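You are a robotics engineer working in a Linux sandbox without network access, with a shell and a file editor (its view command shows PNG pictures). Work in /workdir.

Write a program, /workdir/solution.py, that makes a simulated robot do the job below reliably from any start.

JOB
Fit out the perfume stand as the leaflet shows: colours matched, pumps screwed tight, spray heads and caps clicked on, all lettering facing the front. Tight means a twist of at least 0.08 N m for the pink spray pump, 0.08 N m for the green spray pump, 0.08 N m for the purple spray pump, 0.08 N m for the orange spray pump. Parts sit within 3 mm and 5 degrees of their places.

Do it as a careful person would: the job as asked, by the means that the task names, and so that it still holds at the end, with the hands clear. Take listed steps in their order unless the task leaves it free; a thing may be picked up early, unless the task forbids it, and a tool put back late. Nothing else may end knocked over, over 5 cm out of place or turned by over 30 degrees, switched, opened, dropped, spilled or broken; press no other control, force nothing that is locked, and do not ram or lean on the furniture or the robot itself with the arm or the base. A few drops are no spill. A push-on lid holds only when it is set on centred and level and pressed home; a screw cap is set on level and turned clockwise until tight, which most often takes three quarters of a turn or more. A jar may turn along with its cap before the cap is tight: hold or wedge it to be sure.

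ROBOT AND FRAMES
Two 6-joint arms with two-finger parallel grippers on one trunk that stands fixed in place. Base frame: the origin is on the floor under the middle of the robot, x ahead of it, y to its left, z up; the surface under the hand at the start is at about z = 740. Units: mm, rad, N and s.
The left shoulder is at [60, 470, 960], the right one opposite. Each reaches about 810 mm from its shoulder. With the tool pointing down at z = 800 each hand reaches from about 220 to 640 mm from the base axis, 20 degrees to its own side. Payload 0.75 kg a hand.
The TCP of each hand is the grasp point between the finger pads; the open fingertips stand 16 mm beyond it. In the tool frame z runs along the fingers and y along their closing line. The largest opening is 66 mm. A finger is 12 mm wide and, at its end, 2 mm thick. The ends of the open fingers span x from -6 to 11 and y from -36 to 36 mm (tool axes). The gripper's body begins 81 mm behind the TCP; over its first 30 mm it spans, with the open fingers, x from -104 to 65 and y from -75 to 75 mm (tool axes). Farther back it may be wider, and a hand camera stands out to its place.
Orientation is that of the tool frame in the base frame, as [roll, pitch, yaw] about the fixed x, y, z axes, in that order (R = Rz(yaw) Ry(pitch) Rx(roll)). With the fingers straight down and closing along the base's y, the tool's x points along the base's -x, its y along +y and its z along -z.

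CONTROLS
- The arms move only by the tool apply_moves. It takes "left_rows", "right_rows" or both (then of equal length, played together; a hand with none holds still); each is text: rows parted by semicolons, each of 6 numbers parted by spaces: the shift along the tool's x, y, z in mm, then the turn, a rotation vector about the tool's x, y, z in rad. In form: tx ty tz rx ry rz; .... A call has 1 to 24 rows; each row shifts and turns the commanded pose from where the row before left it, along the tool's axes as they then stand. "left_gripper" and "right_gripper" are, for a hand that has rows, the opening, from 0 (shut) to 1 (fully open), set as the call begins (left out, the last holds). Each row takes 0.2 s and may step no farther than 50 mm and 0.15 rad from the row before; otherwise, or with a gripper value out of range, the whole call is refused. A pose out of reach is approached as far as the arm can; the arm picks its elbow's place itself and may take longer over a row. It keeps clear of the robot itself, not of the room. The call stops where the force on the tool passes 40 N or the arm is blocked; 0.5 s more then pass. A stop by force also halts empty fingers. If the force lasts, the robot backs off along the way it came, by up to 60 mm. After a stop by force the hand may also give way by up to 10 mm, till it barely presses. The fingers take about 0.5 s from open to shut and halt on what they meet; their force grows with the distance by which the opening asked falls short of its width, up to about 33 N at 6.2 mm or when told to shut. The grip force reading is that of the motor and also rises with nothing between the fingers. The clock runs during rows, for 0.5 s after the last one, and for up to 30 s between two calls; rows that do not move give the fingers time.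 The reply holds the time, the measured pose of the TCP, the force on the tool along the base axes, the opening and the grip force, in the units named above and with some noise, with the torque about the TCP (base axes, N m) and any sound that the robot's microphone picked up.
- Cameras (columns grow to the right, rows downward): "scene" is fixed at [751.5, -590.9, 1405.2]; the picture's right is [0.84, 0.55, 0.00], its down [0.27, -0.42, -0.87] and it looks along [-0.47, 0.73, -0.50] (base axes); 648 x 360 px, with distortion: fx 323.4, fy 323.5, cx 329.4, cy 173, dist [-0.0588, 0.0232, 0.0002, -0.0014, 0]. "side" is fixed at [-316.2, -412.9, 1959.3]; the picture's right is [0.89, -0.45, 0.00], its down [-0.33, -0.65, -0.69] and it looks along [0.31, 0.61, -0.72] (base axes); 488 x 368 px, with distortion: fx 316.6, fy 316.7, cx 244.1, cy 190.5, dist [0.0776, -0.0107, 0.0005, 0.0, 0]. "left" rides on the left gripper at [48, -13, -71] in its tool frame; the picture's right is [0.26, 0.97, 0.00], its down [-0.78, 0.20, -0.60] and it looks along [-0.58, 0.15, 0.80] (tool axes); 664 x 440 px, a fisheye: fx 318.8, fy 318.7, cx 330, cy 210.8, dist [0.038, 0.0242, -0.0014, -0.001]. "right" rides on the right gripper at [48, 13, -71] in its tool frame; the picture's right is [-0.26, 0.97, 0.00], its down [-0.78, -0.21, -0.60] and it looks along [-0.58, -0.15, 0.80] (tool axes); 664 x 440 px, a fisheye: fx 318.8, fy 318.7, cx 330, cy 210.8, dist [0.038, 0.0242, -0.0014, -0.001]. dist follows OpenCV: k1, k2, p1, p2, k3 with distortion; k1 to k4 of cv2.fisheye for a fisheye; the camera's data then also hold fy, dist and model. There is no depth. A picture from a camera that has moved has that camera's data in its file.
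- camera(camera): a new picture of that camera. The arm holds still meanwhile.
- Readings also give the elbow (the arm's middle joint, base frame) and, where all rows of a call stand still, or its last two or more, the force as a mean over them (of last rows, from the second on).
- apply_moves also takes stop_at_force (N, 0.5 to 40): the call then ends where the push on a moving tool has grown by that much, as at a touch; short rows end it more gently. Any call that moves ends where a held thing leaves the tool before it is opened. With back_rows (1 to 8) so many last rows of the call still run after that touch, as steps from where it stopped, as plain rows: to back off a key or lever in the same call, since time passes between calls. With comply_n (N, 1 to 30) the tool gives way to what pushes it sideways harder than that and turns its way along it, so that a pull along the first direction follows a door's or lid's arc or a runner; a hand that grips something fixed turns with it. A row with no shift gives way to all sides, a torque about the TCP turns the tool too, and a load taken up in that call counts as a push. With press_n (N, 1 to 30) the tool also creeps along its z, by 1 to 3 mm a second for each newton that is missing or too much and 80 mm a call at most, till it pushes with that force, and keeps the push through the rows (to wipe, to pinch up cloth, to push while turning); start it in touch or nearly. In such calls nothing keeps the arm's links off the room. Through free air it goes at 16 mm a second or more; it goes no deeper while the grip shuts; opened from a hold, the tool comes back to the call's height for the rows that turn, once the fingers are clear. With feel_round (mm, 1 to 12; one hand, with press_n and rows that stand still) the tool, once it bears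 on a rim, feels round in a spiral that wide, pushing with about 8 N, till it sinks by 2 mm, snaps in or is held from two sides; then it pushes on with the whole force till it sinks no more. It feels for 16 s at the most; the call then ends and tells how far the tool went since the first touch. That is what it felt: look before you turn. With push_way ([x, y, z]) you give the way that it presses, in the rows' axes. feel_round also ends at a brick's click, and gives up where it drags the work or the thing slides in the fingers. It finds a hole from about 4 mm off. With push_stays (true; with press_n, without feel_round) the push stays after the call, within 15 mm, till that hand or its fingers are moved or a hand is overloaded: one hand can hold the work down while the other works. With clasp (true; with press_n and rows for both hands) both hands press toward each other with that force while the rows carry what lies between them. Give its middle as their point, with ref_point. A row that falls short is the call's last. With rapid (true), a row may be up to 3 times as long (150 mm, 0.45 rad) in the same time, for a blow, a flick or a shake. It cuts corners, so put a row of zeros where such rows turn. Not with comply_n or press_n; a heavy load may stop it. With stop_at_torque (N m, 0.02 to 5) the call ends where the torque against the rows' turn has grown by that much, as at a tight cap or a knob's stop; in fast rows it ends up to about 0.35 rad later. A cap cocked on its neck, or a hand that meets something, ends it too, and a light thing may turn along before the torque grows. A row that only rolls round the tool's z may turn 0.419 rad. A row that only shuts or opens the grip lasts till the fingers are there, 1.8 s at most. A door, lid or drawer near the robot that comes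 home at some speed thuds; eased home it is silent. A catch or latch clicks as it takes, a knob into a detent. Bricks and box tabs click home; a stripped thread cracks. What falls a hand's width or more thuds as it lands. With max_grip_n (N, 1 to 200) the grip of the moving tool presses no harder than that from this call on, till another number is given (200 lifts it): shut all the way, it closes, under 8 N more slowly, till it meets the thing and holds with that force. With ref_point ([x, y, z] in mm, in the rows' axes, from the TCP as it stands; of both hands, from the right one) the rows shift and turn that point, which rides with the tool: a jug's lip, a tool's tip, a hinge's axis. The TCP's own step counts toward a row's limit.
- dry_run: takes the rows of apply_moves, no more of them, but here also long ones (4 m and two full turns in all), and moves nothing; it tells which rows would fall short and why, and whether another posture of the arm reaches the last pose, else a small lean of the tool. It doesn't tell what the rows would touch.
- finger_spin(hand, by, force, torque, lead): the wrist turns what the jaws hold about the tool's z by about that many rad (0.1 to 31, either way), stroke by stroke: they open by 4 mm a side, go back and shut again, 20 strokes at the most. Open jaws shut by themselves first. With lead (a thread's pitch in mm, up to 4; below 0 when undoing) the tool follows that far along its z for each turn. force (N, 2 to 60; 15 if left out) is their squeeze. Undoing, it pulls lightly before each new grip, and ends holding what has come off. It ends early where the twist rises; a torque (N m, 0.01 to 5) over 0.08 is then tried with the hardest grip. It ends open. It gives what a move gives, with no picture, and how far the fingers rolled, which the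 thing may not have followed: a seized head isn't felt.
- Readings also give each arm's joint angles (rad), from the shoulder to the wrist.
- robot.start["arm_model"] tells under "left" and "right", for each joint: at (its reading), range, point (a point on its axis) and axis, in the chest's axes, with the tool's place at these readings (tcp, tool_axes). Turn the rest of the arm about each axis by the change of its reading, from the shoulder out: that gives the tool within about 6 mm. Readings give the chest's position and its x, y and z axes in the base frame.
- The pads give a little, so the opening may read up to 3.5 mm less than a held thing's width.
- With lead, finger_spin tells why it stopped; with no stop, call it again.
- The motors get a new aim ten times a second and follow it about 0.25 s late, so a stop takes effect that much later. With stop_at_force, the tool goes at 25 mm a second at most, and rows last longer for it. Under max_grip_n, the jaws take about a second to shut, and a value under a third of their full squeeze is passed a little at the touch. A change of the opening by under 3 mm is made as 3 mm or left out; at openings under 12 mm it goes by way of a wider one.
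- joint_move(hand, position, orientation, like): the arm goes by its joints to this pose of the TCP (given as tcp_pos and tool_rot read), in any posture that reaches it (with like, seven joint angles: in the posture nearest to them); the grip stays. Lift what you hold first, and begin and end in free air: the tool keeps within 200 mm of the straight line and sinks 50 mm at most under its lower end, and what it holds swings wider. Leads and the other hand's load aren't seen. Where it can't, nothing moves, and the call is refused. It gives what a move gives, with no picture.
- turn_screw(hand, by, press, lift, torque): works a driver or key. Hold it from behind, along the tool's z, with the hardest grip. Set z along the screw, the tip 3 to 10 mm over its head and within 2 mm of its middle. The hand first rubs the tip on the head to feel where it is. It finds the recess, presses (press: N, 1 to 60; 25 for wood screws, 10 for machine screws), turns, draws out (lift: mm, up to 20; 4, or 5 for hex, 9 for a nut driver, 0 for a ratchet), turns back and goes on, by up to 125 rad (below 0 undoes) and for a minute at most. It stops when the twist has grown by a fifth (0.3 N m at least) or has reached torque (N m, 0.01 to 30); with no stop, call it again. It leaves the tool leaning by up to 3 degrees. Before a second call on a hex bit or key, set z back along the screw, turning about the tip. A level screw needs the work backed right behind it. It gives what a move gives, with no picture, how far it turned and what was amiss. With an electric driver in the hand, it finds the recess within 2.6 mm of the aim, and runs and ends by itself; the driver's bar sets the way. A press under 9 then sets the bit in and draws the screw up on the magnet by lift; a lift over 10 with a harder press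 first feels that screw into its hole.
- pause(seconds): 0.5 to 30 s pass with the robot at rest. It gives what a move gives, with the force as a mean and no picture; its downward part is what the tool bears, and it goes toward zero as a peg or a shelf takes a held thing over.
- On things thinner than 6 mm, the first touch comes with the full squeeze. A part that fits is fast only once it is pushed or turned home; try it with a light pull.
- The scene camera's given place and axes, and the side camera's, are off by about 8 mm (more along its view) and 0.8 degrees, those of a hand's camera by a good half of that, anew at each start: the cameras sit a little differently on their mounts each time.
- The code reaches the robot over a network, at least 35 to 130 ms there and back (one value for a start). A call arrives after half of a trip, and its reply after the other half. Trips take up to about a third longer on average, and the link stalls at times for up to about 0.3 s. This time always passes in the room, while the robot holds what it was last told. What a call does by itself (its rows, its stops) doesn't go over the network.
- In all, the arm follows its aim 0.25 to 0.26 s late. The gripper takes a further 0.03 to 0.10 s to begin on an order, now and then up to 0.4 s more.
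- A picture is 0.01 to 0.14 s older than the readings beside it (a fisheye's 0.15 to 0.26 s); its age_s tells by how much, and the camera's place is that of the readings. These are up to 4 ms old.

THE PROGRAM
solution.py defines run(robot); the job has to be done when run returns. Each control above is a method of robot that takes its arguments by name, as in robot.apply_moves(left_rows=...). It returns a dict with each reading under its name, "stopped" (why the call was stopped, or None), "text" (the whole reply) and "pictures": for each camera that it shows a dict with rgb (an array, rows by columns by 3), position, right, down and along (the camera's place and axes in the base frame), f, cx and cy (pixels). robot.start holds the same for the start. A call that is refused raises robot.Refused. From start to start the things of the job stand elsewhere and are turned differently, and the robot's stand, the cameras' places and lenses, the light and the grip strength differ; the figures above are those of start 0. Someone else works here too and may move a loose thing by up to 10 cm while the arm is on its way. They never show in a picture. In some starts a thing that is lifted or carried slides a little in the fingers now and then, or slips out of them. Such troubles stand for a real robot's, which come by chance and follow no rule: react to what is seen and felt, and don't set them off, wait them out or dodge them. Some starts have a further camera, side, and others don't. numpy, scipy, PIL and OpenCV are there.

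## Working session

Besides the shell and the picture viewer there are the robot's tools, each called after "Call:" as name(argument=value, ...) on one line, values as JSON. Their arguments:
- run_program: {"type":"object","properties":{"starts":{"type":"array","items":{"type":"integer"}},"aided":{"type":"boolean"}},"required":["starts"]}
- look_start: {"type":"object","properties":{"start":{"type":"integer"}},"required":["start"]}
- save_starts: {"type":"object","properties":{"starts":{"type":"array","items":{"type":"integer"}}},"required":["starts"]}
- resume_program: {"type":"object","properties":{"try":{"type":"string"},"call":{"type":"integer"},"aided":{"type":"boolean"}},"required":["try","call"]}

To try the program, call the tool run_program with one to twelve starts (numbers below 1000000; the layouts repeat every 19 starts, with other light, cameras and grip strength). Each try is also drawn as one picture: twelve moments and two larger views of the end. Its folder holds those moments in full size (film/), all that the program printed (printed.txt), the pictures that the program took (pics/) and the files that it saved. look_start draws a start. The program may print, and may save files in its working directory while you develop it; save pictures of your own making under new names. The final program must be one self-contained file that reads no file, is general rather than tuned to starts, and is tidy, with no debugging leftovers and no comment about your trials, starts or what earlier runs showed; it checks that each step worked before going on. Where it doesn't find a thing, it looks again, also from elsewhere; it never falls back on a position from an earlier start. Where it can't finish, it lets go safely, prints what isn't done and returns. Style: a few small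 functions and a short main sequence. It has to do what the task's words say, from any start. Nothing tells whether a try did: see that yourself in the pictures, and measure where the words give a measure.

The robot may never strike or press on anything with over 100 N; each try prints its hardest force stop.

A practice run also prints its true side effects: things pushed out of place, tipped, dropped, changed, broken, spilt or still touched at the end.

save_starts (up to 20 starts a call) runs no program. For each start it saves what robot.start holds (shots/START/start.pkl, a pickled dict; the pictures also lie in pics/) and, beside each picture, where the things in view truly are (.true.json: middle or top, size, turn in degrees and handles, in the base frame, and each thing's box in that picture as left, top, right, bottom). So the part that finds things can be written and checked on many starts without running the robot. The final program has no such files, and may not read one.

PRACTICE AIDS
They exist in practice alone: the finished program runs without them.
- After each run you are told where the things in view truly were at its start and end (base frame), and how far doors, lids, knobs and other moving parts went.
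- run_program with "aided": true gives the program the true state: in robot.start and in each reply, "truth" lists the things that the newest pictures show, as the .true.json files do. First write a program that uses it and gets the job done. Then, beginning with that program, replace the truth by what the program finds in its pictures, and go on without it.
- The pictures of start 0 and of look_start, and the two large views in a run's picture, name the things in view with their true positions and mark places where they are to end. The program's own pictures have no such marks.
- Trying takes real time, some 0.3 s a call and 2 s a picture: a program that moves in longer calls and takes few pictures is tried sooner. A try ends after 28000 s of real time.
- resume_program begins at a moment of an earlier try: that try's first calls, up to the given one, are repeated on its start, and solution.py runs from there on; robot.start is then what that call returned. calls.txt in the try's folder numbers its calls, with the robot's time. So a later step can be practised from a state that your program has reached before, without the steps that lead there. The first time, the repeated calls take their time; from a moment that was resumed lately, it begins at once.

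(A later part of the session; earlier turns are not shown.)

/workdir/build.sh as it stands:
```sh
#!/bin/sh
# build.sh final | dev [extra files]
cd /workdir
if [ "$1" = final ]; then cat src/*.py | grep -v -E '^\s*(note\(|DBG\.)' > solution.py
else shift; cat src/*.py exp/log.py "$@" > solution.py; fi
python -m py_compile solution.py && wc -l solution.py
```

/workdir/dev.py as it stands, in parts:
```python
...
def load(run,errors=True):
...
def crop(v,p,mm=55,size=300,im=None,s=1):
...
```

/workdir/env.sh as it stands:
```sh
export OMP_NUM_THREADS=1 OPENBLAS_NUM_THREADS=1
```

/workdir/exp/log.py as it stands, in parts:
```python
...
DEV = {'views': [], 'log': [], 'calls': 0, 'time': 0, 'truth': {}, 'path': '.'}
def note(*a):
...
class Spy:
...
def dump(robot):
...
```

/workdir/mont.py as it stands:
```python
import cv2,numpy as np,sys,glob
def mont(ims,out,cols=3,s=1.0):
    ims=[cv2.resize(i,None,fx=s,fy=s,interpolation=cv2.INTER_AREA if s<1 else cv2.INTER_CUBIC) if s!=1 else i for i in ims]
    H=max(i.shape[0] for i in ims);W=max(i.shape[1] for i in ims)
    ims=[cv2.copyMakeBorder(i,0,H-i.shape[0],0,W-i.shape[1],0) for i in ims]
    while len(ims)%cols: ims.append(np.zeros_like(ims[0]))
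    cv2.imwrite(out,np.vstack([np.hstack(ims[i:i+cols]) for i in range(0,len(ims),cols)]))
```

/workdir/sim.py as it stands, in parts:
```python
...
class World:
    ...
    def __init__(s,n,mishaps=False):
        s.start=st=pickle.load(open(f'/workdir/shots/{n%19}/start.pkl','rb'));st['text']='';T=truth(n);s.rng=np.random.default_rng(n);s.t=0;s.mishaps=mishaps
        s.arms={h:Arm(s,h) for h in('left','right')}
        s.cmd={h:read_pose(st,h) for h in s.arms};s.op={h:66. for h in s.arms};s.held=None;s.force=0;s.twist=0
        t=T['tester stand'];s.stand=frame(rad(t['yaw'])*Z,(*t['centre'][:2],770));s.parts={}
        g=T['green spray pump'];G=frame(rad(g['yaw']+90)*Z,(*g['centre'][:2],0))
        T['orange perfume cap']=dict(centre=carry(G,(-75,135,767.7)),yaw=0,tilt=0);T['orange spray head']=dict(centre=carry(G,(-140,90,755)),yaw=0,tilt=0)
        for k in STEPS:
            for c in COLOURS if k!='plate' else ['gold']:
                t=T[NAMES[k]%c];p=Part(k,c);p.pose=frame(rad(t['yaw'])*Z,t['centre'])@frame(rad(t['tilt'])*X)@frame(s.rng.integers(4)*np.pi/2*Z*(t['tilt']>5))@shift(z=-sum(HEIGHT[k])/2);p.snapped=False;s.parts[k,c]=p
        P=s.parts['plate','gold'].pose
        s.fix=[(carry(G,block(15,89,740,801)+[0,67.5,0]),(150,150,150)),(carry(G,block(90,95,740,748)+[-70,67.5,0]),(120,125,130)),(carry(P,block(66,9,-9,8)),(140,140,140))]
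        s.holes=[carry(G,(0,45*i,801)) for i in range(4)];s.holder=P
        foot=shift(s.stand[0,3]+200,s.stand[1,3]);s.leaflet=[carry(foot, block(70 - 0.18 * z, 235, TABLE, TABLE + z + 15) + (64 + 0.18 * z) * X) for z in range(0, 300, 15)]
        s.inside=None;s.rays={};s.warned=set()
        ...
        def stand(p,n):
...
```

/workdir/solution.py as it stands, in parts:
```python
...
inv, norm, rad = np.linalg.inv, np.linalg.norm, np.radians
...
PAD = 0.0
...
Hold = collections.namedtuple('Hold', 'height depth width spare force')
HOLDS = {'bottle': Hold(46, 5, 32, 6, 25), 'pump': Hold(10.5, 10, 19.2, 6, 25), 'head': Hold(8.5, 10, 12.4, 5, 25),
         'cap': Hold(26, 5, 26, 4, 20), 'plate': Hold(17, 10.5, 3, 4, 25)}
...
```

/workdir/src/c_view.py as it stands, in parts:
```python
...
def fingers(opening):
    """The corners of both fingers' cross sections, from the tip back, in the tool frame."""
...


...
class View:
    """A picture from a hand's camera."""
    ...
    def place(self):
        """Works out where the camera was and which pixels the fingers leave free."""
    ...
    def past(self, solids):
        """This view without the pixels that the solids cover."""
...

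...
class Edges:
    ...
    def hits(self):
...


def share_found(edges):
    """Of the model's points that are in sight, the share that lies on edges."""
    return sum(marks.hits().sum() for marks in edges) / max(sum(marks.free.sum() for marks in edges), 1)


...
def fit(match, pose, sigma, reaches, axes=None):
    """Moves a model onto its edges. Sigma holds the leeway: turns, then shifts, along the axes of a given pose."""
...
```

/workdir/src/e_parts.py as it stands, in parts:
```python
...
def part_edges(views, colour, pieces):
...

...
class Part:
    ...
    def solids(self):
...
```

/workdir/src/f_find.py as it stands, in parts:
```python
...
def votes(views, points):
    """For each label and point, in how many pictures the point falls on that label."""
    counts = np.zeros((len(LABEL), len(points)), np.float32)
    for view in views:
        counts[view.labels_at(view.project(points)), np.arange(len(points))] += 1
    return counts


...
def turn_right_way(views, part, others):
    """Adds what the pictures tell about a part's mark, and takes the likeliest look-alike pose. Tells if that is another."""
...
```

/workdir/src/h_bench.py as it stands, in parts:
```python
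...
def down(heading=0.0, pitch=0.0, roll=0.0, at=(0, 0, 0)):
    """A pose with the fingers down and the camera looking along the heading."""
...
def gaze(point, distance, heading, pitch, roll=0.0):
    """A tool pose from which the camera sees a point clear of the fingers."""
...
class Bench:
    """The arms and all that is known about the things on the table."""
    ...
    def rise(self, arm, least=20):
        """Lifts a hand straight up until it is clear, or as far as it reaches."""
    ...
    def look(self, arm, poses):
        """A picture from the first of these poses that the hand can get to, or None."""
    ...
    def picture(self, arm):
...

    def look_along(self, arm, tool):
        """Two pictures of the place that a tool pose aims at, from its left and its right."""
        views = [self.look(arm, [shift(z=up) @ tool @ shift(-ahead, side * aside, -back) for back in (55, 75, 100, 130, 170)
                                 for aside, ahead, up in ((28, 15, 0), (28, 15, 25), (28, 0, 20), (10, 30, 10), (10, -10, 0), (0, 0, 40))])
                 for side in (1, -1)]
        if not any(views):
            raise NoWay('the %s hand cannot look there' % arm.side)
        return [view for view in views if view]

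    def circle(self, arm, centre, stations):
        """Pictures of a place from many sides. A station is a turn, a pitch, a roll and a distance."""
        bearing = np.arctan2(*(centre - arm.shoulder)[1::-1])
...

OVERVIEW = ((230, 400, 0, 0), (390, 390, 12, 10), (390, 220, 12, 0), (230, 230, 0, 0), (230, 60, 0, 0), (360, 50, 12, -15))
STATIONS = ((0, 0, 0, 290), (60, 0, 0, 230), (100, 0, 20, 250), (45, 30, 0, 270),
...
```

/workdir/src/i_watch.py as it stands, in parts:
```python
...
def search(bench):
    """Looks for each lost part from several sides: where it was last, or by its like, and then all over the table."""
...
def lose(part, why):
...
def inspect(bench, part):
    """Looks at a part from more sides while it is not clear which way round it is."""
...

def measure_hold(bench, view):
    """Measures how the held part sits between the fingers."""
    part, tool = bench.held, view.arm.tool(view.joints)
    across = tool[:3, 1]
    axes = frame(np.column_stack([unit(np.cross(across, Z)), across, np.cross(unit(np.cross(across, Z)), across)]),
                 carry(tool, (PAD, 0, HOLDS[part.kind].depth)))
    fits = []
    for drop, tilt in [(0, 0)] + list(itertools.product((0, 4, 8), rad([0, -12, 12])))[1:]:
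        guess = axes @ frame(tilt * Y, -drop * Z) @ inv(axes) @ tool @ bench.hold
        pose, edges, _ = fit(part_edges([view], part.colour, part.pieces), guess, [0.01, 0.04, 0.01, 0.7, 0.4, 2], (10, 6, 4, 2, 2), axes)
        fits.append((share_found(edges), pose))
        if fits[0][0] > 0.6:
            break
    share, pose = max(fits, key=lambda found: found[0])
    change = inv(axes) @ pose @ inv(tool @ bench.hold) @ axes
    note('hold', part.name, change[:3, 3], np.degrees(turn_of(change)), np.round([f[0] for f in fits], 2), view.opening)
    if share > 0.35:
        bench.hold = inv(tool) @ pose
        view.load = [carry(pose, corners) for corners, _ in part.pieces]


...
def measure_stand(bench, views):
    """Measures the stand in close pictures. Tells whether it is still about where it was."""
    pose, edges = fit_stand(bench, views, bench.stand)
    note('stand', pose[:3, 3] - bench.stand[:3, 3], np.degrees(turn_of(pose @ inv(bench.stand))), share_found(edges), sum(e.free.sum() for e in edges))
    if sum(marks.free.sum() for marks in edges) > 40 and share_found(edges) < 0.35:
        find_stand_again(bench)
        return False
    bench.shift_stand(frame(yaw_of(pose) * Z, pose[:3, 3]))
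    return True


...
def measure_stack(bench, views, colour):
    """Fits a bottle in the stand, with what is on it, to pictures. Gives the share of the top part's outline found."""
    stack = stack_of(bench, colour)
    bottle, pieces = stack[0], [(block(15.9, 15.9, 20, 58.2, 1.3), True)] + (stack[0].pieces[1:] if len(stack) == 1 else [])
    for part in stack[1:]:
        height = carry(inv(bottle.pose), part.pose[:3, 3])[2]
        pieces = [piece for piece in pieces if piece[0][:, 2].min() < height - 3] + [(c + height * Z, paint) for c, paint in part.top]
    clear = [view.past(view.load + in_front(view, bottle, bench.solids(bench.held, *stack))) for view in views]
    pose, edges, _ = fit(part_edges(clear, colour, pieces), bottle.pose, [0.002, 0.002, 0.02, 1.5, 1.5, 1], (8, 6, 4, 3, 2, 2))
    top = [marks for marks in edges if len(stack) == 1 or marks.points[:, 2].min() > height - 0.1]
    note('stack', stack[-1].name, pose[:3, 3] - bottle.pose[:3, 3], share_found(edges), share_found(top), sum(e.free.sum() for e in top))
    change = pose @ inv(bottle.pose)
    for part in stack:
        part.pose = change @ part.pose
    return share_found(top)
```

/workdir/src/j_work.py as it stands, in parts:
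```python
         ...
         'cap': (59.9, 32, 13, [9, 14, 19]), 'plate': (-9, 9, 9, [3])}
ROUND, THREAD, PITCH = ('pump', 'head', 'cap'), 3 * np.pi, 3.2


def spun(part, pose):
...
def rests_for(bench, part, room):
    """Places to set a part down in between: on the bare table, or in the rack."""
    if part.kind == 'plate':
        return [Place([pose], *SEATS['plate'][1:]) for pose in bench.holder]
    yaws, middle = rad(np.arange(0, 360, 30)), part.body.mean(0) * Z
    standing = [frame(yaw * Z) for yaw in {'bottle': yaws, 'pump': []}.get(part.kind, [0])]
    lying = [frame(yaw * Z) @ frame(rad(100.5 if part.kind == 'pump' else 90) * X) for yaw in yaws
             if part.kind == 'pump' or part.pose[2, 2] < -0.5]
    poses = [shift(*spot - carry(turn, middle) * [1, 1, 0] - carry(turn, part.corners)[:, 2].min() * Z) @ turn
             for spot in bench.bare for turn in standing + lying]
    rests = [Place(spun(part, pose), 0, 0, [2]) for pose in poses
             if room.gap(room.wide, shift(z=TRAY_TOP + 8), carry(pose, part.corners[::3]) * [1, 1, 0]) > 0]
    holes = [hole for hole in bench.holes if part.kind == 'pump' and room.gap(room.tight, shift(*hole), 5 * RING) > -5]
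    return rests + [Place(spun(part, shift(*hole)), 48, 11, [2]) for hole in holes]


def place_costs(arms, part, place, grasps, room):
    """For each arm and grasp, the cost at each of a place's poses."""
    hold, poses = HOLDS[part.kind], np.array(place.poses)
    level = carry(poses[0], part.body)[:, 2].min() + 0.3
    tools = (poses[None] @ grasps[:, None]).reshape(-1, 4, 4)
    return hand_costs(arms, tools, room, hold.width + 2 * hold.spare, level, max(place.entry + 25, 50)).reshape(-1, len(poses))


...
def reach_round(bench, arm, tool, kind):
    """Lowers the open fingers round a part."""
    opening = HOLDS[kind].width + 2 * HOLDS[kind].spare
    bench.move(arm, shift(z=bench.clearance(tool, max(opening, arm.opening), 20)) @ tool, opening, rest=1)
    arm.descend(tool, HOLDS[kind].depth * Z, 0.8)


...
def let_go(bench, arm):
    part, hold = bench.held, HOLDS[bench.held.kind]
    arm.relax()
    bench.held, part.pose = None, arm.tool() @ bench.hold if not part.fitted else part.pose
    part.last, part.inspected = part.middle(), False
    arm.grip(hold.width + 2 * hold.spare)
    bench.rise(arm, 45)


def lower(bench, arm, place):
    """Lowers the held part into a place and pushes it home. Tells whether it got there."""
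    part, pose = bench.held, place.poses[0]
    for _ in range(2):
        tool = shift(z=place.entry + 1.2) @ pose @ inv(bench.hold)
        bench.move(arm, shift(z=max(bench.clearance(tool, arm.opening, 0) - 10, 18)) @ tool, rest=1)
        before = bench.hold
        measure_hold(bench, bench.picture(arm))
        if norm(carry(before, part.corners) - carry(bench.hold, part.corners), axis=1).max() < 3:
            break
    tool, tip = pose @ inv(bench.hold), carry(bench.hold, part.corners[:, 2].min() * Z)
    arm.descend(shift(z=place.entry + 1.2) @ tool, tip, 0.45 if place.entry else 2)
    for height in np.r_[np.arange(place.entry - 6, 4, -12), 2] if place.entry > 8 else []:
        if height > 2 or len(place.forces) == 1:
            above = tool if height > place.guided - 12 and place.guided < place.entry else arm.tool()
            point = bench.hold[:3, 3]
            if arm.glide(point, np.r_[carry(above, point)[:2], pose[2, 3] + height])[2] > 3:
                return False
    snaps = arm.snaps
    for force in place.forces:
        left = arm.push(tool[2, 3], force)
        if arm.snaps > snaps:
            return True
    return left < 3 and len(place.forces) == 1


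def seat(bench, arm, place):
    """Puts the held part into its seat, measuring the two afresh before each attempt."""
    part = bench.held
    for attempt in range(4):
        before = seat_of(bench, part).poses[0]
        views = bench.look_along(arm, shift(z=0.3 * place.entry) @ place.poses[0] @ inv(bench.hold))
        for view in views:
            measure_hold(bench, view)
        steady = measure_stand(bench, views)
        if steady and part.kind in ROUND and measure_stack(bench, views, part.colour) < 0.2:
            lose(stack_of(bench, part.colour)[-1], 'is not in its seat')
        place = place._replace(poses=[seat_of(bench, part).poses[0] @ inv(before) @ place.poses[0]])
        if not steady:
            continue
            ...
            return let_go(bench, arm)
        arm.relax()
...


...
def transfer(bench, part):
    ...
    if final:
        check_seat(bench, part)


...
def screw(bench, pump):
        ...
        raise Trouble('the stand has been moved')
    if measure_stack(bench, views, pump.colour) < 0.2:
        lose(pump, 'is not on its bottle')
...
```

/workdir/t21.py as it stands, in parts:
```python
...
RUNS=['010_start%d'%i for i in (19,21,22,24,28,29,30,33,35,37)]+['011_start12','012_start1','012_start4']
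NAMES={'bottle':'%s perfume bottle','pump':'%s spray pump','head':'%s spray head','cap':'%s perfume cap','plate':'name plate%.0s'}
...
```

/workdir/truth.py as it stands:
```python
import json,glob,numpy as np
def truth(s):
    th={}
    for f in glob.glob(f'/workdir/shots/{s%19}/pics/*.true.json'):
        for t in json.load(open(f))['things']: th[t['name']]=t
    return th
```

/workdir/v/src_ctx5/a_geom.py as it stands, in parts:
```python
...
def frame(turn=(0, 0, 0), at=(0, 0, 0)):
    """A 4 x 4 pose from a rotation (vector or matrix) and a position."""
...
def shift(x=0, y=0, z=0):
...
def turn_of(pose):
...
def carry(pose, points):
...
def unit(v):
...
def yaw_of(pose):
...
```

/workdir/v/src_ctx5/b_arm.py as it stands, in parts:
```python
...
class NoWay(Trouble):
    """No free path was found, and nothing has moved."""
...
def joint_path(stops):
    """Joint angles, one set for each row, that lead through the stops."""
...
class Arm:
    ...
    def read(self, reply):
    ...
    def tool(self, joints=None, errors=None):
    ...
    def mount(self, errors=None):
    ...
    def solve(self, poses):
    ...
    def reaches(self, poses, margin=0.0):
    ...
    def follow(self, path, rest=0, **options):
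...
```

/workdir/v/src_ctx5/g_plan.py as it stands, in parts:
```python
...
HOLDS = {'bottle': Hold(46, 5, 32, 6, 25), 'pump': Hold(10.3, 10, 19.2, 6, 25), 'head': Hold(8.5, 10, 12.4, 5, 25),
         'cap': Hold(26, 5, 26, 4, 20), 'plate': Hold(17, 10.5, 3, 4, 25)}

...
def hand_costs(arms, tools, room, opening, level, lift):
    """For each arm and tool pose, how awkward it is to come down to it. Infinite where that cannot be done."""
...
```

```bash
cd /workdir && . ./env.sh && cat > t28.py <<'EOF'
from t21 import *
for run in RUNS:
    d=pickle.load(open('v/det_%s.pkl'%run,'rb'));n=int(run.split('start')[1]);T=truth(n)
    for name,P in d['poses'].items():
        c,k=name.split();t=T.get(NAMES[k]%c)
        if P is not None and P[2,2]<.5: print(n%19,name,P[:3,3].round(),'axis az',np.degrees(np.arctan2(P[1,2],P[0,2])).round(),'x az',np.degrees(yaw_of(P)).round(),P[2,:3].round(2),t and (t['centre'],t['yaw'],t['tilt'],t['size']))
EOF
timeout 100 python t28.py; grep -h -B3 -A3 "not in its seat" v/sim0/trace.txt v/sim11/trace.txt; grep -n -B2 -A2 "cannot look\|no free" v/sim0/trace.txt v/sim9/trace.txt
```

```text
2 green bottle [371. 373. 758.] axis az 78.0 x az 85.0 [ 1.    0.01 -0.04] ([379.0, 408.0, 756.0], 121.0, 90, [32.0, 32.0, 70.0])
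2 purple cap [ 491. -278.  759.] axis az -121.0 x az 149.0 [-0.01 -1.   -0.02] ([481.0, -294.0, 761.0], 149.0, 90, [27.0, 26.0, 39.0])
3 orange bottle [260. 136. 756.] axis az -111.0 x az -21.0 [0.02 1.   0.02] ([248.0, 102.0, 756.0], -22.0, 90, [32.0, 32.0, 70.0])
3 pink head [ 251. -354.  754.] axis az 104.0 x az 14.0 [ 0.   -1.    0.07] ([249.0, -346.0, 755.0], -115.0, 0, [13.0, 12.0, 14.0])
5 pink bottle [452. 365. 758.] axis az 10.0 x az 100.0 [ 0.    1.   -0.01] ([490.0, 370.0, 756.0], 100.0, 90, [32.0, 32.0, 70.0])
5 orange bottle [289. 220. 757.] axis az -113.0 x az -23.0 [-0.    1.    0.01] ([278.0, 187.0, 756.0], -24.0, 90, [32.0, 32.0, 70.0])
9 purple bottle [573. 249. 756.] axis az -41.0 x az 49.0 [0.14 0.99 0.02] ([602.0, 219.0, 756.0], 49.0, 90, [32.0, 32.0, 70.0])
9 pink pump [ 487. -177.  761.] axis az -71.0 x az 20.0 [-0.05  0.99 -0.17] ([483.0, -172.0, 761.0], -142.0, 99, [25.0, 25.0, 75.0])
10 green bottle [287. 365. 758.] axis az 77.0 x az -32.0 [-0.99 -0.11 -0.04] ([291.0, 401.0, 756.0], 167.0, 90, [32.0, 32.0, 70.0])
10 purple bottle [413. 246. 755.] axis az 0.0 x az -89.0 [-0.08 -1.    0.01] ([445.0, 247.0, 756.0], -89.0, 90, [32.0, 32.0, 70.0])
10 purple pump [ 362. -105.  751.] axis az 69.0 x az 159.0 [ 0.03  0.99 -0.16] ([356.0, -111.0, 753.0], 156.0, 99, [25.0, 25.0, 75.0])
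11 purple bottle [475. 292. 756.] axis az -62.0 x az -152.0 [-0.04 -1.    0.01] ([491.0, 254.0, 756.0], -153.0, 90, [32.0, 32.0, 70.0])
11 purple pump [447. -95. 761.] axis az -111.0 x az -21.0 [ 0.    0.97 -0.23] ([447.0, -92.0, 763.0], -113.0, 102, [25.0, 25.0, 75.0])
14 green bottle [458. 348. 756.] axis az 113.0 x az 23.0 [ 0.15 -0.99  0.02] ([451.0, 381.0, 756.0], 22.0, 90, [32.0, 32.0, 70.0])
14 orange cap [ 434. -163.  760.] axis az -65.0 x az 25.0 [-0.06  1.    0.01] None
16 purple cap [ 318. -363.  760.] axis az 77.0 x az 167.0 [-0.02  1.   -0.01] ([316.0, -344.0, 761.0], 166.0, 90, [27.0, 26.0, 39.0])
18 green bottle [345. 115. 756.] axis az -99.0 x az -14.0 [-1.    0.04  0.  ] ([327.0, 84.0, 756.0], 82.0, 90, [32.0, 32.0, 70.0])
18 purple bottle [491. 267. 756.] axis az 20.0 x az -70.0 [ 0.01 -1.   -0.  ] ([510.0, 283.0, 756.0], -69.0, 90, [32.0, 32.0, 70.0])
18 orange cap [ 344. -215.  761.] axis az -79.0 x az 11.0 [-0.03  1.    0.03] None
c447 t634 v92 TEXT None heard: snap
c447 t634 v92 push 14 0.28 (0 0 14.37) 3
c451 t637 v93 stack purple head [-0.   -0.01 -0.21] 1.00 0.00 0
c451 t637 v93 TROUBLE the purple head is not in its seat 
c466 t668 v98 identify purple head None [ 0.5  -3.51]
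c491 t704 v110 identify purple head None [ 0.5  -3.51]
c491 t704 v110 TROUBLE the purple head is not to be seen 
--
c449 t623 v89 TEXT None heard: snap
c449 t623 v89 push 9 -0.75 (0 0 8.54) 2
c453 t627 v90 stack orange head [-0.03  0.01 -0.26] 1.00 0.00 0
c453 t627 v90 TROUBLE the orange head is not in its seat 
c467 t653 v95 identify orange head None [ 0.5  -3.17]
c492 t689 v107 identify orange head None [ 0.5  -3.17]
c492 t689 v107 TROUBLE the orange head is not to be seen 
v/sim0/trace.txt-366-c734 t1076 v203    sim grasp pink cap [ 0.07 -0.6  -0.15]
v/sim0/trace.txt-367-c735 t1078 v203 grip 25.40 0
v/sim0/trace.txt:368:c736 t1079 v203 TROUBLE the right hand cannot look there 
v/sim0/trace.txt-369-c740 t1084 v204 hold pink cap [0.6  0.04 0.92] [ 0.16 -1.07 -0.01] [1.] 25.40
v/sim0/trace.txt-370-c741 t1085 v204 lead [ 0.82  0.6  10.25]
--
v/sim9/trace.txt-174-c288 t386 v54 stack green pump [-0.03 -0.08  0.08] 0.98 0.91 44
v/sim9/trace.txt-175-c290 t388 v55 hold green head [-1.67 -0.22 -3.57] [-0.05 11.7  -0.01] [0.33 0.31 0.35 0.35 0.34 0.35 0.27 0.22 0.4 ] 11.80
v/sim9/trace.txt:176:c290 t388 v55 TROUBLE the right hand finds no free way 
v/sim9/trace.txt-177-c294 t392 v56 hold green head [ 0.05 -0.07  1.92] [  0.07 -13.17   0.01] [0.54 1.   0.42 0.38 0.93 0.54 0.19 0.63 0.5 ] 11.80
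v/sim9/trace.txt-178-c296 t394 v57 hold green head [0.09 0.03 0.42] [0.08 0.16 0.  ] [1.] 11.80
```

```bash
cd /workdir && . ./env.sh && cat > exp/e9.py <<'EOF'


def run(robot):
    robot = Spy(robot); bench = Bench(robot); left, right = bench.arms
    def go(arm, pose, **k): arm.follow(joint_path([arm.joints, arm.solve(pose)]), 3, **k)
    go(left, down(0, 0, 0, (330, 330, 1020)))
    for heading in (90, 0, 180, 135):
        go(right, down(rad(heading - 90), 0, 0, (400, -20, 900)), right_gripper=0.0)
        for h, pitch in ((0, 65), (40, 50)):
            # camera of the left hand looks at the other hand's fingers from +y
            target = right.tool()[:3, 3] + [0, 0, 40 - h]
            for d in (170, 190, 220):
                pose = gaze(target, d, rad(-75), rad(pitch))
                if left.reaches(pose): break
            if left.reaches(pose):
                go(left, pose); v = View(left); DEV['views'][-1]['other'] = right.tool(); note('view', heading, pitch, d)
    dump(robot)
EOF
./build.sh dev exp/e9.py && cat > t29.py <<'EOF'
from sim import *
exec(open('exp/e9.py').read())
DEV.update(path='/workdir/v');w=World(0);run(w);print([l for l in DEV['log']]);print([(a.tool()[:3,3]) for a in DEV['bench'].arms])
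EOF
timeout 100 python t29.py
```

```text
1737 solution.py
[(4, 10.3, 1, ('view', 90, 65, 170)), (6, 12.9, 2, ('view', 90, 50, 170)), (9, 19.2, 3, ('view', 0, 65, 170)), (11, 21.8, 4, ('view', 0, 50, 170)), (15, 31.000000000000004, 5, ('view', 180, 65, 170)), (17, 33.60000000000001, 6, ('view', 180, 50, 170)), (20, 38.70000000000001, 7, ('view', 135, 65, 170)), (22, 41.30000000000001, 8, ('view', 135, 50, 170))]
[array([381.08,  48.46, 968.92]), array([399.62, -19.93, 900.25])]
```

```bash
cd /workdir && . ./env.sh && sed -i 's/for d in (170, 190, 220)/for d in (230, 250, 270)/; s/((0, 65), (40, 50))/((0, 80), (0, 65))/' exp/e9.py && ./build.sh dev exp/e9.py && timeout 100 python t29.py
```

```text
1737 solution.py
[(5, 11.8, 1, ('view', 90, 80, 230)), (7, 14.0, 2, ('view', 90, 65, 230)), (10, 19.900000000000002, 3, ('view', 0, 80, 230)), (12, 22.100000000000005, 4, ('view', 0, 65, 230)), (16, 30.90000000000001, 5, ('view', 180, 80, 230)), (18, 33.10000000000001, 6, ('view', 180, 65, 230)), (21, 37.80000000000001, 7, ('view', 135, 80, 230)), (23, 40.000000000000014, 8, ('view', 135, 65, 230))]
[array([ 361.56,  122.29, 1000.09]), array([399.59, -19.83, 899.3 ])]
```

Call:
run_program(starts=[0], aided=true)

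```text
start 0: the program ran to its end; ended at 42 s after 23 calls; force stops 0; side effects: none; picture: runs/017_start0/film.png
truly, at the start (base frame, mm): tester stand middle [395.0, 93.0, 755.0], turned 110.0 degrees; pink perfume bottle middle [543.0, 400.0, 775.0], turned -121.0 degrees; green perfume bottle middle [356.0, 369.0, 783.0], turned -77.0 degrees; purple perfume bottle middle [480.0, 330.0, 783.0], turned 9.0 degrees; orange perfume bottle middle [368.0, 310.0, 783.0], turned -134.0 degrees; name plate middle [315.0, 358.0, 760.0], turned -91.0 degrees; pink spray pump middle [490.0, -138.0, 791.0], turned -90.0 degrees; pink spray head middle [350.0, -228.0, 755.0], turned -90.0 degrees; pink perfume cap middle [415.0, -183.0, 767.0], turned -90.0 degrees; green spray pump middle [490.0, -228.0, 791.0], turned -90.0 degrees; green spray head middle [350.0, -93.0, 755.0], turned -90.0 degrees; green perfume cap middle [415.0, -138.0, 767.0], turned -90.0 degrees; purple spray pump middle [490.0, -93.0, 791.0], turned -90.0 degrees; purple spray head middle [350.0, -182.0, 755.0], turned -90.0 degrees; purple perfume cap middle [415.0, -228.0, 767.0], turned -90.0 degrees; orange spray pump middle [490.0, -183.0, 791.0], turned -90.0 degrees
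truly, at the end (base frame, mm): tester stand middle [395.0, 93.0, 755.0], turned 110.0 degrees; pink perfume bottle middle [543.0, 400.0, 775.0], turned -121.0 degrees; green perfume bottle middle [356.0, 369.0, 783.0], turned -77.0 degrees; purple perfume bottle middle [480.0, 330.0, 783.0], turned 9.0 degrees; orange perfume bottle middle [368.0, 310.0, 783.0], turned -134.0 degrees; name plate middle [315.0, 358.0, 760.0], turned -91.0 degrees; pink spray pump middle [490.0, -138.0, 791.0], turned -90.0 degrees; pink spray head middle [350.0, -228.0, 755.0], turned -90.0 degrees; pink perfume cap middle [415.0, -183.0, 767.0], turned -90.0 degrees; green spray pump middle [490.0, -228.0, 791.0], turned -90.0 degrees; green spray head middle [350.0, -93.0, 755.0], turned -90.0 degrees; green perfume cap middle [415.0, -138.0, 767.0], turned -90.0 degrees; purple spray pump middle [490.0, -93.0, 791.0], turned -90.0 degrees; purple spray head middle [350.0, -182.0, 755.0], turned -90.0 degrees; purple perfume cap middle [415.0, -228.0, 767.0], turned -90.0 degrees; orange spray pump middle [490.0, -183.0, 791.0], turned -90.0 degrees
```

```bash
cd /workdir && . ./env.sh && cat > t30.py <<'EOF'
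from dev import *
D,arms,views=load('017_start0',False)
ims=[]
for v,d in zip(views,D['views']):
    ims.append(crop(v,d['other'][:3,3]+[0,0,35],80,400))
    ims[-1]=(255*(ims[-1]/255)**.6).astype('u1')
cv2.imwrite('v/a.png',np.vstack([np.hstack(ims[0::2]),np.hstack(ims[1::2])]))
EOF
timeout 100 python t30.py
```

```text
(no output)
```

View /workdir/v/a.png

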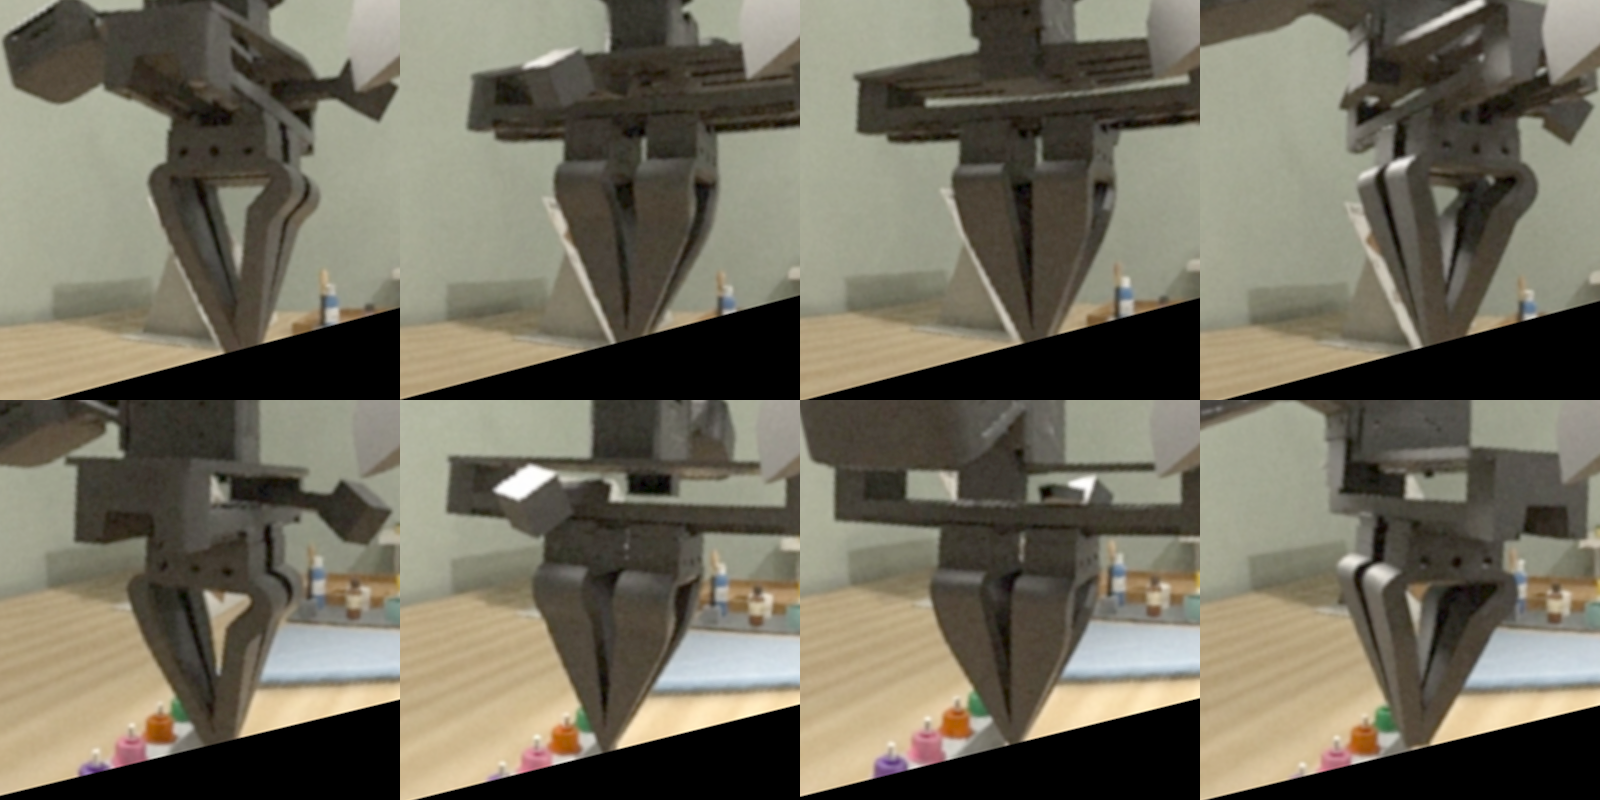

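```bash
cd /workdir && . ./env.sh && cat > ed.py <<'EOF'
def sub(f,a,b,n=1):
    import glob
    f=glob.glob('/workdir/src/'+f+'*')[0]
    s=open(f).read(); assert s.count(a)>=1,(f,a); open(f,'w').write(s.replace(a,b) if n==0 else s.replace(a,b,n))
def redef(f,name,text):
    import glob,re
    f=glob.glob('/workdir/src/'+f+'*')[0]
    s=open(f).read(); m=re.search(r'^( *)def %s\('%name,s,re.M); assert m,(f,name)
    ind=m.group(1); e=re.search(r'\n\n+(?= {0,%d}\S)'%len(ind),s[m.start():])
    end=m.start()+e.start() if e else len(s.rstrip())
    open(f,'w').write(s[:m.start()]+text.strip('\n')+s[end:])
EOF
python - <<'EOF'
from ed import *
sub('j_',"if part.kind == 'pump' or part.pose[2, 2] < -0.5]","if part.kind == 'pump' or part.pose[2, 2] < 0.5]")
sub('j_','''    return hand_costs(arms, tools, room, hold.width + 2 * hold.spare, level, max(place.entry + 25, 50)).reshape(-1, len(poses))''',
'''    opening = hold.width + 2 * (hold.spare - BRUSH * (part.kind == 'plate'))
    return hand_costs(arms, tools, room, opening, level, max(place.entry + 25, 50)).reshape(-1, len(poses))''')
sub('j_',"ROUND, THREAD, PITCH = ('pump', 'head', 'cap'), 3 * np.pi, 3.2\n","ROUND, THREAD, PITCH = ('pump', 'head', 'cap'), 3 * np.pi, 3.2\nBRUSH = 7.0  # The slot lies so near the caps that the usual margin round the fingers has to be given up there.\n")
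sub('g_',"'plate': Hold(17, 10.5, 3, 4, 25)","'plate': Hold(18, 10.5, 3, 1.8, 25)")
sub('j_',"opening = HOLDS[kind].width + 2 * HOLDS[kind].spare\n","opening = max(HOLDS[kind].width + 2 * HOLDS[kind].spare, 15)\n")
redef('h_','look_along','''
    def look_along(self, arm, tool):
        """Two pictures of the place that a tool pose aims at, from its left and its right."""
        inward = unit((arm.shoulder - tool[:3, 3]) * [1, 1, 0])
        views = [self.look(arm, [shift(*up * Z + pull * inward) @ tool @ shift(-ahead, side * aside, -back)
                                 for pull in (0, 25, 60) for back in (55, 75, 100, 130) for aside, ahead, up in SIDE_STEPS])
                 for side in (1, -1)]
        if not any(views):
            raise NoWay('the %s hand cannot look there' % arm.side)
        return [view for view in views if view]
''')
sub('h_',"OVERVIEW = (","SIDE_STEPS = ((28, 15, 0), (28, 15, 25), (28, 0, 20), (10, 30, 10), (10, -10, 0), (15, 0, 45))\nOVERVIEW = (")
redef('i_','measure_hold','''
def measure_hold(bench, views):
    """Measures how the held part sits between the fingers. Gives how far it has moved there."""
    part, before = bench.held, bench.hold
    alike = bench.solids(*[other for other in bench.parts.values() if other.colour != part.colour or other is part])
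    in_hand = [view.past(alike) for view in views]
    for view in in_hand:
        view.eye = view.arm.mount()
    downward = unit(views[0].arm.tool()[2, :3] * [-1, 0, -1])
    axes = frame(np.column_stack([np.cross(Y, downward), Y, downward]), (PAD, 0, HOLDS[part.kind].depth))
    fits = []
    for drop, tilt in itertools.product((0, 4, 8), rad([0, -12, 12])):
        pose, edges, _ = fit(part_edges(in_hand, part.colour, part.pieces), axes @ frame(tilt * Y, drop * Z) @ inv(axes) @ before,
                             [0.01, 0.04, 0.01, 0.7, 0.4, 2], (10, 6, 4, 2, 2), axes)
        fits.append((share_found(edges, 15) - 0.1 * bool(fits), pose))
        if fits[0][0] > 0.6:
            break
    share, pose = max(fits, key=lambda found: found[0])
    note('hold', part.name, (inv(axes) @ pose @ inv(before) @ axes)[:3, 3], np.degrees(turn_of(inv(axes) @ pose @ inv(before) @ axes)), np.round([f[0] for f in fits], 2), sum(e.free.sum() for e in edges), views[0].opening)
    bench.hold = pose if share > 0.4 else before
    for view in views:
        view.load = [carry(view.arm.tool(view.joints) @ bench.hold, corners) for corners, _ in part.pieces]
    return norm(carry(before, part.corners) - carry(bench.hold, part.corners), axis=1).max()
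''')
redef('c_','share_found','''
def in_sight(edges):
    return sum(marks.free.sum() for marks in edges)


def share_found(edges, least=1):
    """Of the model's points that are in sight, the share that lies on edges."""
    return sum(marks.hits().sum() for marks in edges) / max(in_sight(edges), least)
''')
sub('i_',"if sum(marks.free.sum() for marks in edges) > 40 and","if in_sight(edges) > 40 and")
sub('i_','''Gives the share of the top part's outline found."""''','''Tells whether the top part is there, or None if it is hidden."""''')
sub('i_',"    return share_found(top)","    return bool(share_found(top) > 0.25) if in_sight(top) > 12 else None")
sub('j_','''        before = bench.hold
        measure_hold(bench, bench.picture(arm))
        if norm(carry(before, part.corners) - carry(bench.hold, part.corners), axis=1).max() < 3:
''','''        if measure_hold(bench, [bench.picture(arm)]) < 3:
''')
sub('j_','''        for view in views:
            measure_hold(bench, view)
''','''        measure_hold(bench, views)
''')
sub('j_',"measure_stack(bench, views, part.colour) < 0.2:","measure_stack(bench, views, part.colour) is False:")
sub('j_',"measure_stack(bench, views, pump.colour) < 0.2:","measure_stack(bench, views, pump.colour) is False:")
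sub('j_','''    bench.rise(arm, 45)
    if measure_stack(bench, [bench.picture(arm)], pump.colour) < 0.2:
        pump.tight = False
''','''    bench.rise(arm, 45)
    check_seat(bench, arm, pump)
''')
sub('j_',"        check_seat(bench, part)","        check_seat(bench, arm, part)")
redef('j_','check_seat','''
def check_seat(bench, arm, part):
    """Looks at a part that has just been put in. A bottle with its label the wrong way counts as loose again."""
    if part.kind == 'plate':
        return
    views = [bench.picture(arm)]
    if not measure_stack(bench, views, part.colour):
        views = bench.look_along(arm, shift(z=-30) @ arm.tool())
        measure_stand(bench, views)
        if measure_stack(bench, views, part.colour) is False:
            lose(part, 'is not in its seat')
    if part.kind == 'bottle':
        turn_right_way(views, part, bench.solids(part))
        inspect(bench, part)
        part.fitted = part.pose[:3, 1] @ bench.stand[:3, 1] > 0.9
''')
s=open('sim.py').read()
s=s.replace("        P=s.parts['plate','gold'].pose\n","""        for f in glob.glob('/workdir/v/det_*.pkl'):
            if int(f.split('start')[1][:-4])%19==n%19:
                for name,P in pickle.load(open(f,'rb'))['poses'].items():
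                    c,k=name.split()
                    if P is not None and P[2,2]<.5 and k!='head':
                        p=s.parts[k,c];az=np.arctan2(P[1,2],P[0,2]);p.pose=frame((az+np.pi/2)*Z,P[:3,3])@frame(rad(100 if k=='pump' else 90)*X)@frame(s.rng.integers(4)*np.pi/2*Z)
        P=s.parts['plate','gold'].pose
""")
open('sim.py','w').write(s)
EOF
(timeout 570 python sim.py q 0 2 3 5 6 7 8 12 13 14 > v/o1.txt 2>&1 & timeout 570 python sim.py q 9 10 11 18 4 15 16 17 1 > v/o2.txt 2>&1; wait); cat v/o1.txt v/o2.txt | cut -c1-300 | uniq -c
```

```text
      1 the right hand cannot look there
      1 Not done: nothing
      1 0 calls 650 views 133 sim s 899 cpu 44 BAD [] WARN {('finger hits', 'green cap')}
      8 no hand can take it there
      1 Not done: gold plate
      1 2 calls 710 views 135 sim s 958 cpu 48 BAD [('gold plate', array([203.2, 184.3, -12. ]))] WARN set()
      8 no hand can take it there
      1 Not done: orange bottle, orange pump, orange head, orange cap
      1 3 calls 510 views 105 sim s 675 cpu 42 BAD [('orange bottle', array([-194.4, -125.8,    5.8])), ('orange pump', array([140.5, 157.7,  -6.7])), ('orange head', array([153.8,  11.3, -79.7])), ('orange cap', array([ 87. ,  53.5, -61.9]))] WARN {('finger hits', 'purple cap')}
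      1 Not done: nothing
      1 5 calls 705 views 146 sim s 956 cpu 51 BAD [] WARN {('finger hits', 'purple cap')}
      8 no hand can take it there
      1 Not done: purple bottle, purple pump, purple head, purple cap
      1 6 calls 532 views 110 sim s 683 cpu 45 BAD [('purple bottle', array([-200.7,  115.4,    6. ])), ('purple pump', array([161.5,  53.9,  -6.7])), ('purple head', array([233.2, -96.5, -79.7])), ('purple cap', array([317.9, -55.9, -48.9]))] WARN {('finger hits', 'green cap')}
      1 Not done: nothing
      1 7 calls 622 views 128 sim s 849 cpu 38 BAD [] WARN {('finger hits', 'purple cap')}
      1 the right hand cannot look there
     42 there is no place to set the pink cap down
      1 Not done: pink cap, green cap, purple cap, orange cap, gold plate
      1 8 calls 616 views 107 sim s 825 cpu 38 BAD [('pink cap', array([335.3, -94.8, 463.1])), ('green cap', array([235.7, -82.9, -62.6])), ('purple cap', array([ 265.2, -107.7,  -62.6])), ('orange cap', array([ 78.5, -70.5, -61.9])), ('gold plate', array([-274.5,    7.8,  -12. ]))] WARN set()
      1 Not done: nothing
      1 12 calls 678 views 140 sim s 866 cpu 48 BAD [] WARN {('finger hits', 'green cap'), ('limits', '[0.9 nan nan nan nan nan]')}
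      7 the left hand finds no free way
      1 Not done: nothing
      1 13 calls 741 views 152 sim s 1004 cpu 55 BAD [] WARN {('finger hits', 'purple cap')}
      1 Not done: nothing
      1 14 calls 713 views 144 sim s 953 cpu 52 BAD [] WARN {('finger hits', 'green cap')}
      8 no hand can take it there
      1 Not done: pink pump, pink head, pink cap
      1 9 calls 591 views 115 sim s 795 cpu 44 BAD [('pink pump', array([314.9,  33.6, -47.2])), ('pink head', array([410.7, -47.1, -79.7])), ('pink cap', array([357.2,  -4.1, -62.6]))] WARN {('finger hits', 'green cap')}
      8 no hand can take it there
      1 Not done: purple bottle, purple pump, purple head, purple cap
      1 10 calls 527 views 106 sim s 703 cpu 40 BAD [('purple bottle', array([-226. ,  -94.7,    5.2])), ('purple pump', array([ 39.2, 141.1, -56.7])), ('purple head', array([206.5, 166.4, -79.7])), ('purple cap', array([185.7, 242.7, -62.6]))] WARN set()
      8 no hand can take it there
      1 Not done: purple pump, purple head, purple cap
      1 11 calls 568 views 113 sim s 777 cpu 42 BAD [('purple pump', array([-210.3,   32.3,  -47.2])), ('purple head', array([-273.7,  162.8,  -79.7])), ('purple cap', array([-332.2,  108.8,  -62.6]))] WARN set()
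      8 no hand can take it there
      1 Not done: purple bottle, purple pump, purple head, purple cap
      1 18 calls 532 views 111 sim s 691 cpu 48 BAD [('purple bottle', array([ -40.8, -388.5,    5.9])), ('purple pump', array([-165.1,   99.4,   -6.7])), ('purple head', array([-68.7, 236. , -79.7])), ('purple cap', array([-146.1,  253.4,  -62.6]))] WARN set()
      1 Not done: nothing
      1 4 calls 629 views 136 sim s 806 cpu 42 BAD [] WARN {('finger hits', 'green cap')}
      8 no hand can take it there
      1 Not done: purple bottle, green pump, purple pump, green head, purple head, green cap, purple cap
      1 15 calls 853 views 136 sim s 972 cpu 69 BAD [('purple bottle', array([-298.6,   81.7,    6. ])), ('green pump', array([240.5,  74.8,  -7.2])), ('purple pump', array([140.1,  63.2,  -6.7])), ('green head', array([233.3, -72.1, -79.7])), ('purple head', array([263.2, -48.8, -79.7])), ('green cap', arr
      1 Not done: nothing
      1 16 calls 645 views 137 sim s 841 cpu 42 BAD [] WARN {('finger hits', 'purple cap')}
      2 no hand can take it there
      1 Not done: nothing
      1 17 calls 650 views 134 sim s 858 cpu 46 BAD [] WARN {('finger hits', 'purple cap')}
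      1 Not done: nothing
      1 1 calls 644 views 134 sim s 843 cpu 46 BAD [] WARN {('finger hits', 'purple cap')}
```

```bash
cd /workdir && . ./env.sh && python - <<'EOF'
from ed import *
sub('j_','''    lying = [frame(yaw * Z) @ frame(rad(100.5 if part.kind == 'pump' else 90) * X) for yaw in yaws
             if part.kind == 'pump' or part.pose[2, 2] < 0.5]
''','''    side_up = np.round(np.arctan2(part.pose[2, 0], part.pose[2, 1]) / (np.pi / 2)) * np.pi / 2
    lying = [frame(yaw * Z) @ frame(rad(100.5 if part.kind == 'pump' else 90) * X) @ frame(side_up * Z) for yaw in yaws
             if part.kind == 'pump' or part.pose[2, 2] < 0.5]
''')
EOF
for n in 0 8 13 15 12; do echo == $n; grep -E "TRANSFER|TROUBLE|SIM" v/sim$n/trace.txt | grep -B1 -E "TROUBLE|limits" | head -12; done; grep -E "TRANSFER" v/sim15/trace.txt | tail -25
```

```text
== 0
c478 t673 v101 TRANSFER pink cap right lean [10.    9.95] True [414.09   9.15 809.01]
c490 t690 v103 TROUBLE the right hand cannot look there 
== 8
c521 t733 v105 TRANSFER pink cap right lean [50.   49.97] True [414.15 166.43 809.62]
c532 t748 v107 TROUBLE the right hand cannot look there 
c534 t750 v107 TROUBLE there is no place to set the pink cap down 
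c536 t752 v107 TROUBLE there is no place to set the pink cap down 
c538 t754 v107 TROUBLE there is no place to set the pink cap down 
c540 t756 v107 TROUBLE there is no place to set the pink cap down 
c542 t759 v107 TROUBLE there is no place to set the pink cap down 
c544 t761 v107 TROUBLE there is no place to set the pink cap down 
c546 t763 v107 TROUBLE there is no place to set the pink cap down 
c548 t765 v107 TROUBLE there is no place to set the pink cap down 
c550 t767 v107 TROUBLE there is no place to set the pink cap down 
c552 t770 v107 TROUBLE there is no place to set the pink cap down 
== 13
c30 t49 v13 TRANSFER pink bottle left lean [0. 0.] True [426.98 177.06 750.  ]
c35 t60 v15 TROUBLE the left hand finds no free way 
c38 t64 v15 TRANSFER pink bottle left lean [0.02 0.  ] True [426.98 177.06 750.  ]
c42 t68 v17 TROUBLE the left hand finds no free way 
--
c161 t227 v39 TRANSFER pink bottle left lean [0.05 0.  ] True [427.13 176.79 750.01]
c165 t232 v41 TROUBLE the left hand finds no free way 
c168 t236 v41 TRANSFER pink bottle left lean [0.06 0.  ] True [427.13 176.79 750.01]
c172 t240 v43 TROUBLE the left hand finds no free way 
c175 t243 v43 TRANSFER pink bottle left lean [0.06 0.  ] True [427.13 176.79 750.01]
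c179 t248 v45 TROUBLE the left hand finds no free way 
c182 t251 v45 TRANSFER pink bottle left lean [0.07 0.  ] True [427.13 176.79 750.01]
== 15
c61 t93 v20 TRANSFER green bottle left lean [0. 0.] True [530.02 164.77 750.19]
c89 t125 v26 TROUBLE no hand can take it there 
c92 t128 v26 TROUBLE no hand can take it there 
c97 t136 v27 TRANSFER orange bottle left lean [10. 10.] True [500.5   54.43 750.28]
c127 t176 v33 TROUBLE no hand can take it there 
c130 t179 v33 TROUBLE no hand can take it there 
c133 t183 v33 TROUBLE no hand can take it there 
c136 t186 v33 TROUBLE no hand can take it there 
c139 t189 v33 TROUBLE no hand can take it there 
c142 t191 v33 TROUBLE no hand can take it there 
== 12
c561 t721 v117 TRANSFER green cap right lean [5.   4.94] True [425.08 -17.74 809.72]
c572 t736 v119 !!SIM limits [0.9 nan nan nan nan nan]
c145 t194 v33 TRANSFER pink pump left lean [50.   50.06] True [544.75 219.77 813.17]
c194 t265 v42 TRANSFER green pump right lean [15. 15.] False [540.14 -87.62 802.98]
c221 t299 v45 TRANSFER green pump right lean [14.91 15.  ] False [540.14 -87.62 802.98]
c247 t324 v48 TRANSFER green pump right lean [14.8 15. ] False [540.14 -87.62 802.98]
c273 t348 v51 TRANSFER green pump right lean [14.81 15.  ] False [540.14 -87.62 802.98]
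c299 t373 v54 TRANSFER green pump right lean [15. 15.] False [540.14 -87.62 802.98]
c325 t397 v57 TRANSFER green pump right lean [14.76 15.  ] False [540.14 -87.62 802.98]
c351 t422 v60 TRANSFER green pump right lean [14.92 15.  ] False [540.14 -87.62 802.98]
c377 t447 v63 TRANSFER green pump right lean [14.9 15. ] False [540.14 -87.62 802.98]
c403 t472 v66 TRANSFER green pump right lean [14.81 15.  ] False [540.14 -87.62 802.98]
c429 t497 v69 TRANSFER green pump right lean [14.74 15.  ] False [540.14 -87.62 802.98]
c455 t521 v72 TRANSFER green pump right lean [14.88 15.  ] False [540.14 -87.62 802.98]
c482 t546 v75 TRANSFER green pump right lean [14.81 15.  ] False [540.14 -87.62 802.98]
c508 t571 v78 TRANSFER green pump right lean [14.79 15.  ] False [540.14 -87.62 802.98]
c535 t597 v81 TRANSFER green pump right lean [14.81 15.  ] False [540.14 -87.62 802.98]
c561 t621 v84 TRANSFER green pump right lean [14.83 15.  ] False [540.14 -87.62 802.98]
c587 t646 v87 TRANSFER green pump right lean [14.87 15.  ] False [540.14 -87.62 802.98]
c613 t670 v90 TRANSFER orange pump right lean [30.   29.96] True [500.14  54.31 813.04]
c664 t744 v99 TRANSFER pink head right lean [0. 0.] False [265.   0. 740.]
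c688 t774 v102 TRANSFER pink head left lean [0.55 0.07] True [545.12 220.03 827.47]
c719 t811 v110 TRANSFER orange head left lean [20.   19.89] True [500.43  54.29 827.76]
c745 t838 v116 TRANSFER pink cap right lean [0. 0.] False [265.   0. 740.]
c767 t868 v119 TRANSFER pink cap left lean [0.76 0.14] True [544.69 220.13 809.86]
c797 t907 v125 TRANSFER orange cap left lean [30.   29.86] True [500.65  54.08 809.38]
c826 t938 v131 TRANSFER gold plate left lean [5. 5.] True [483.76 147.69 761.4 ]
```

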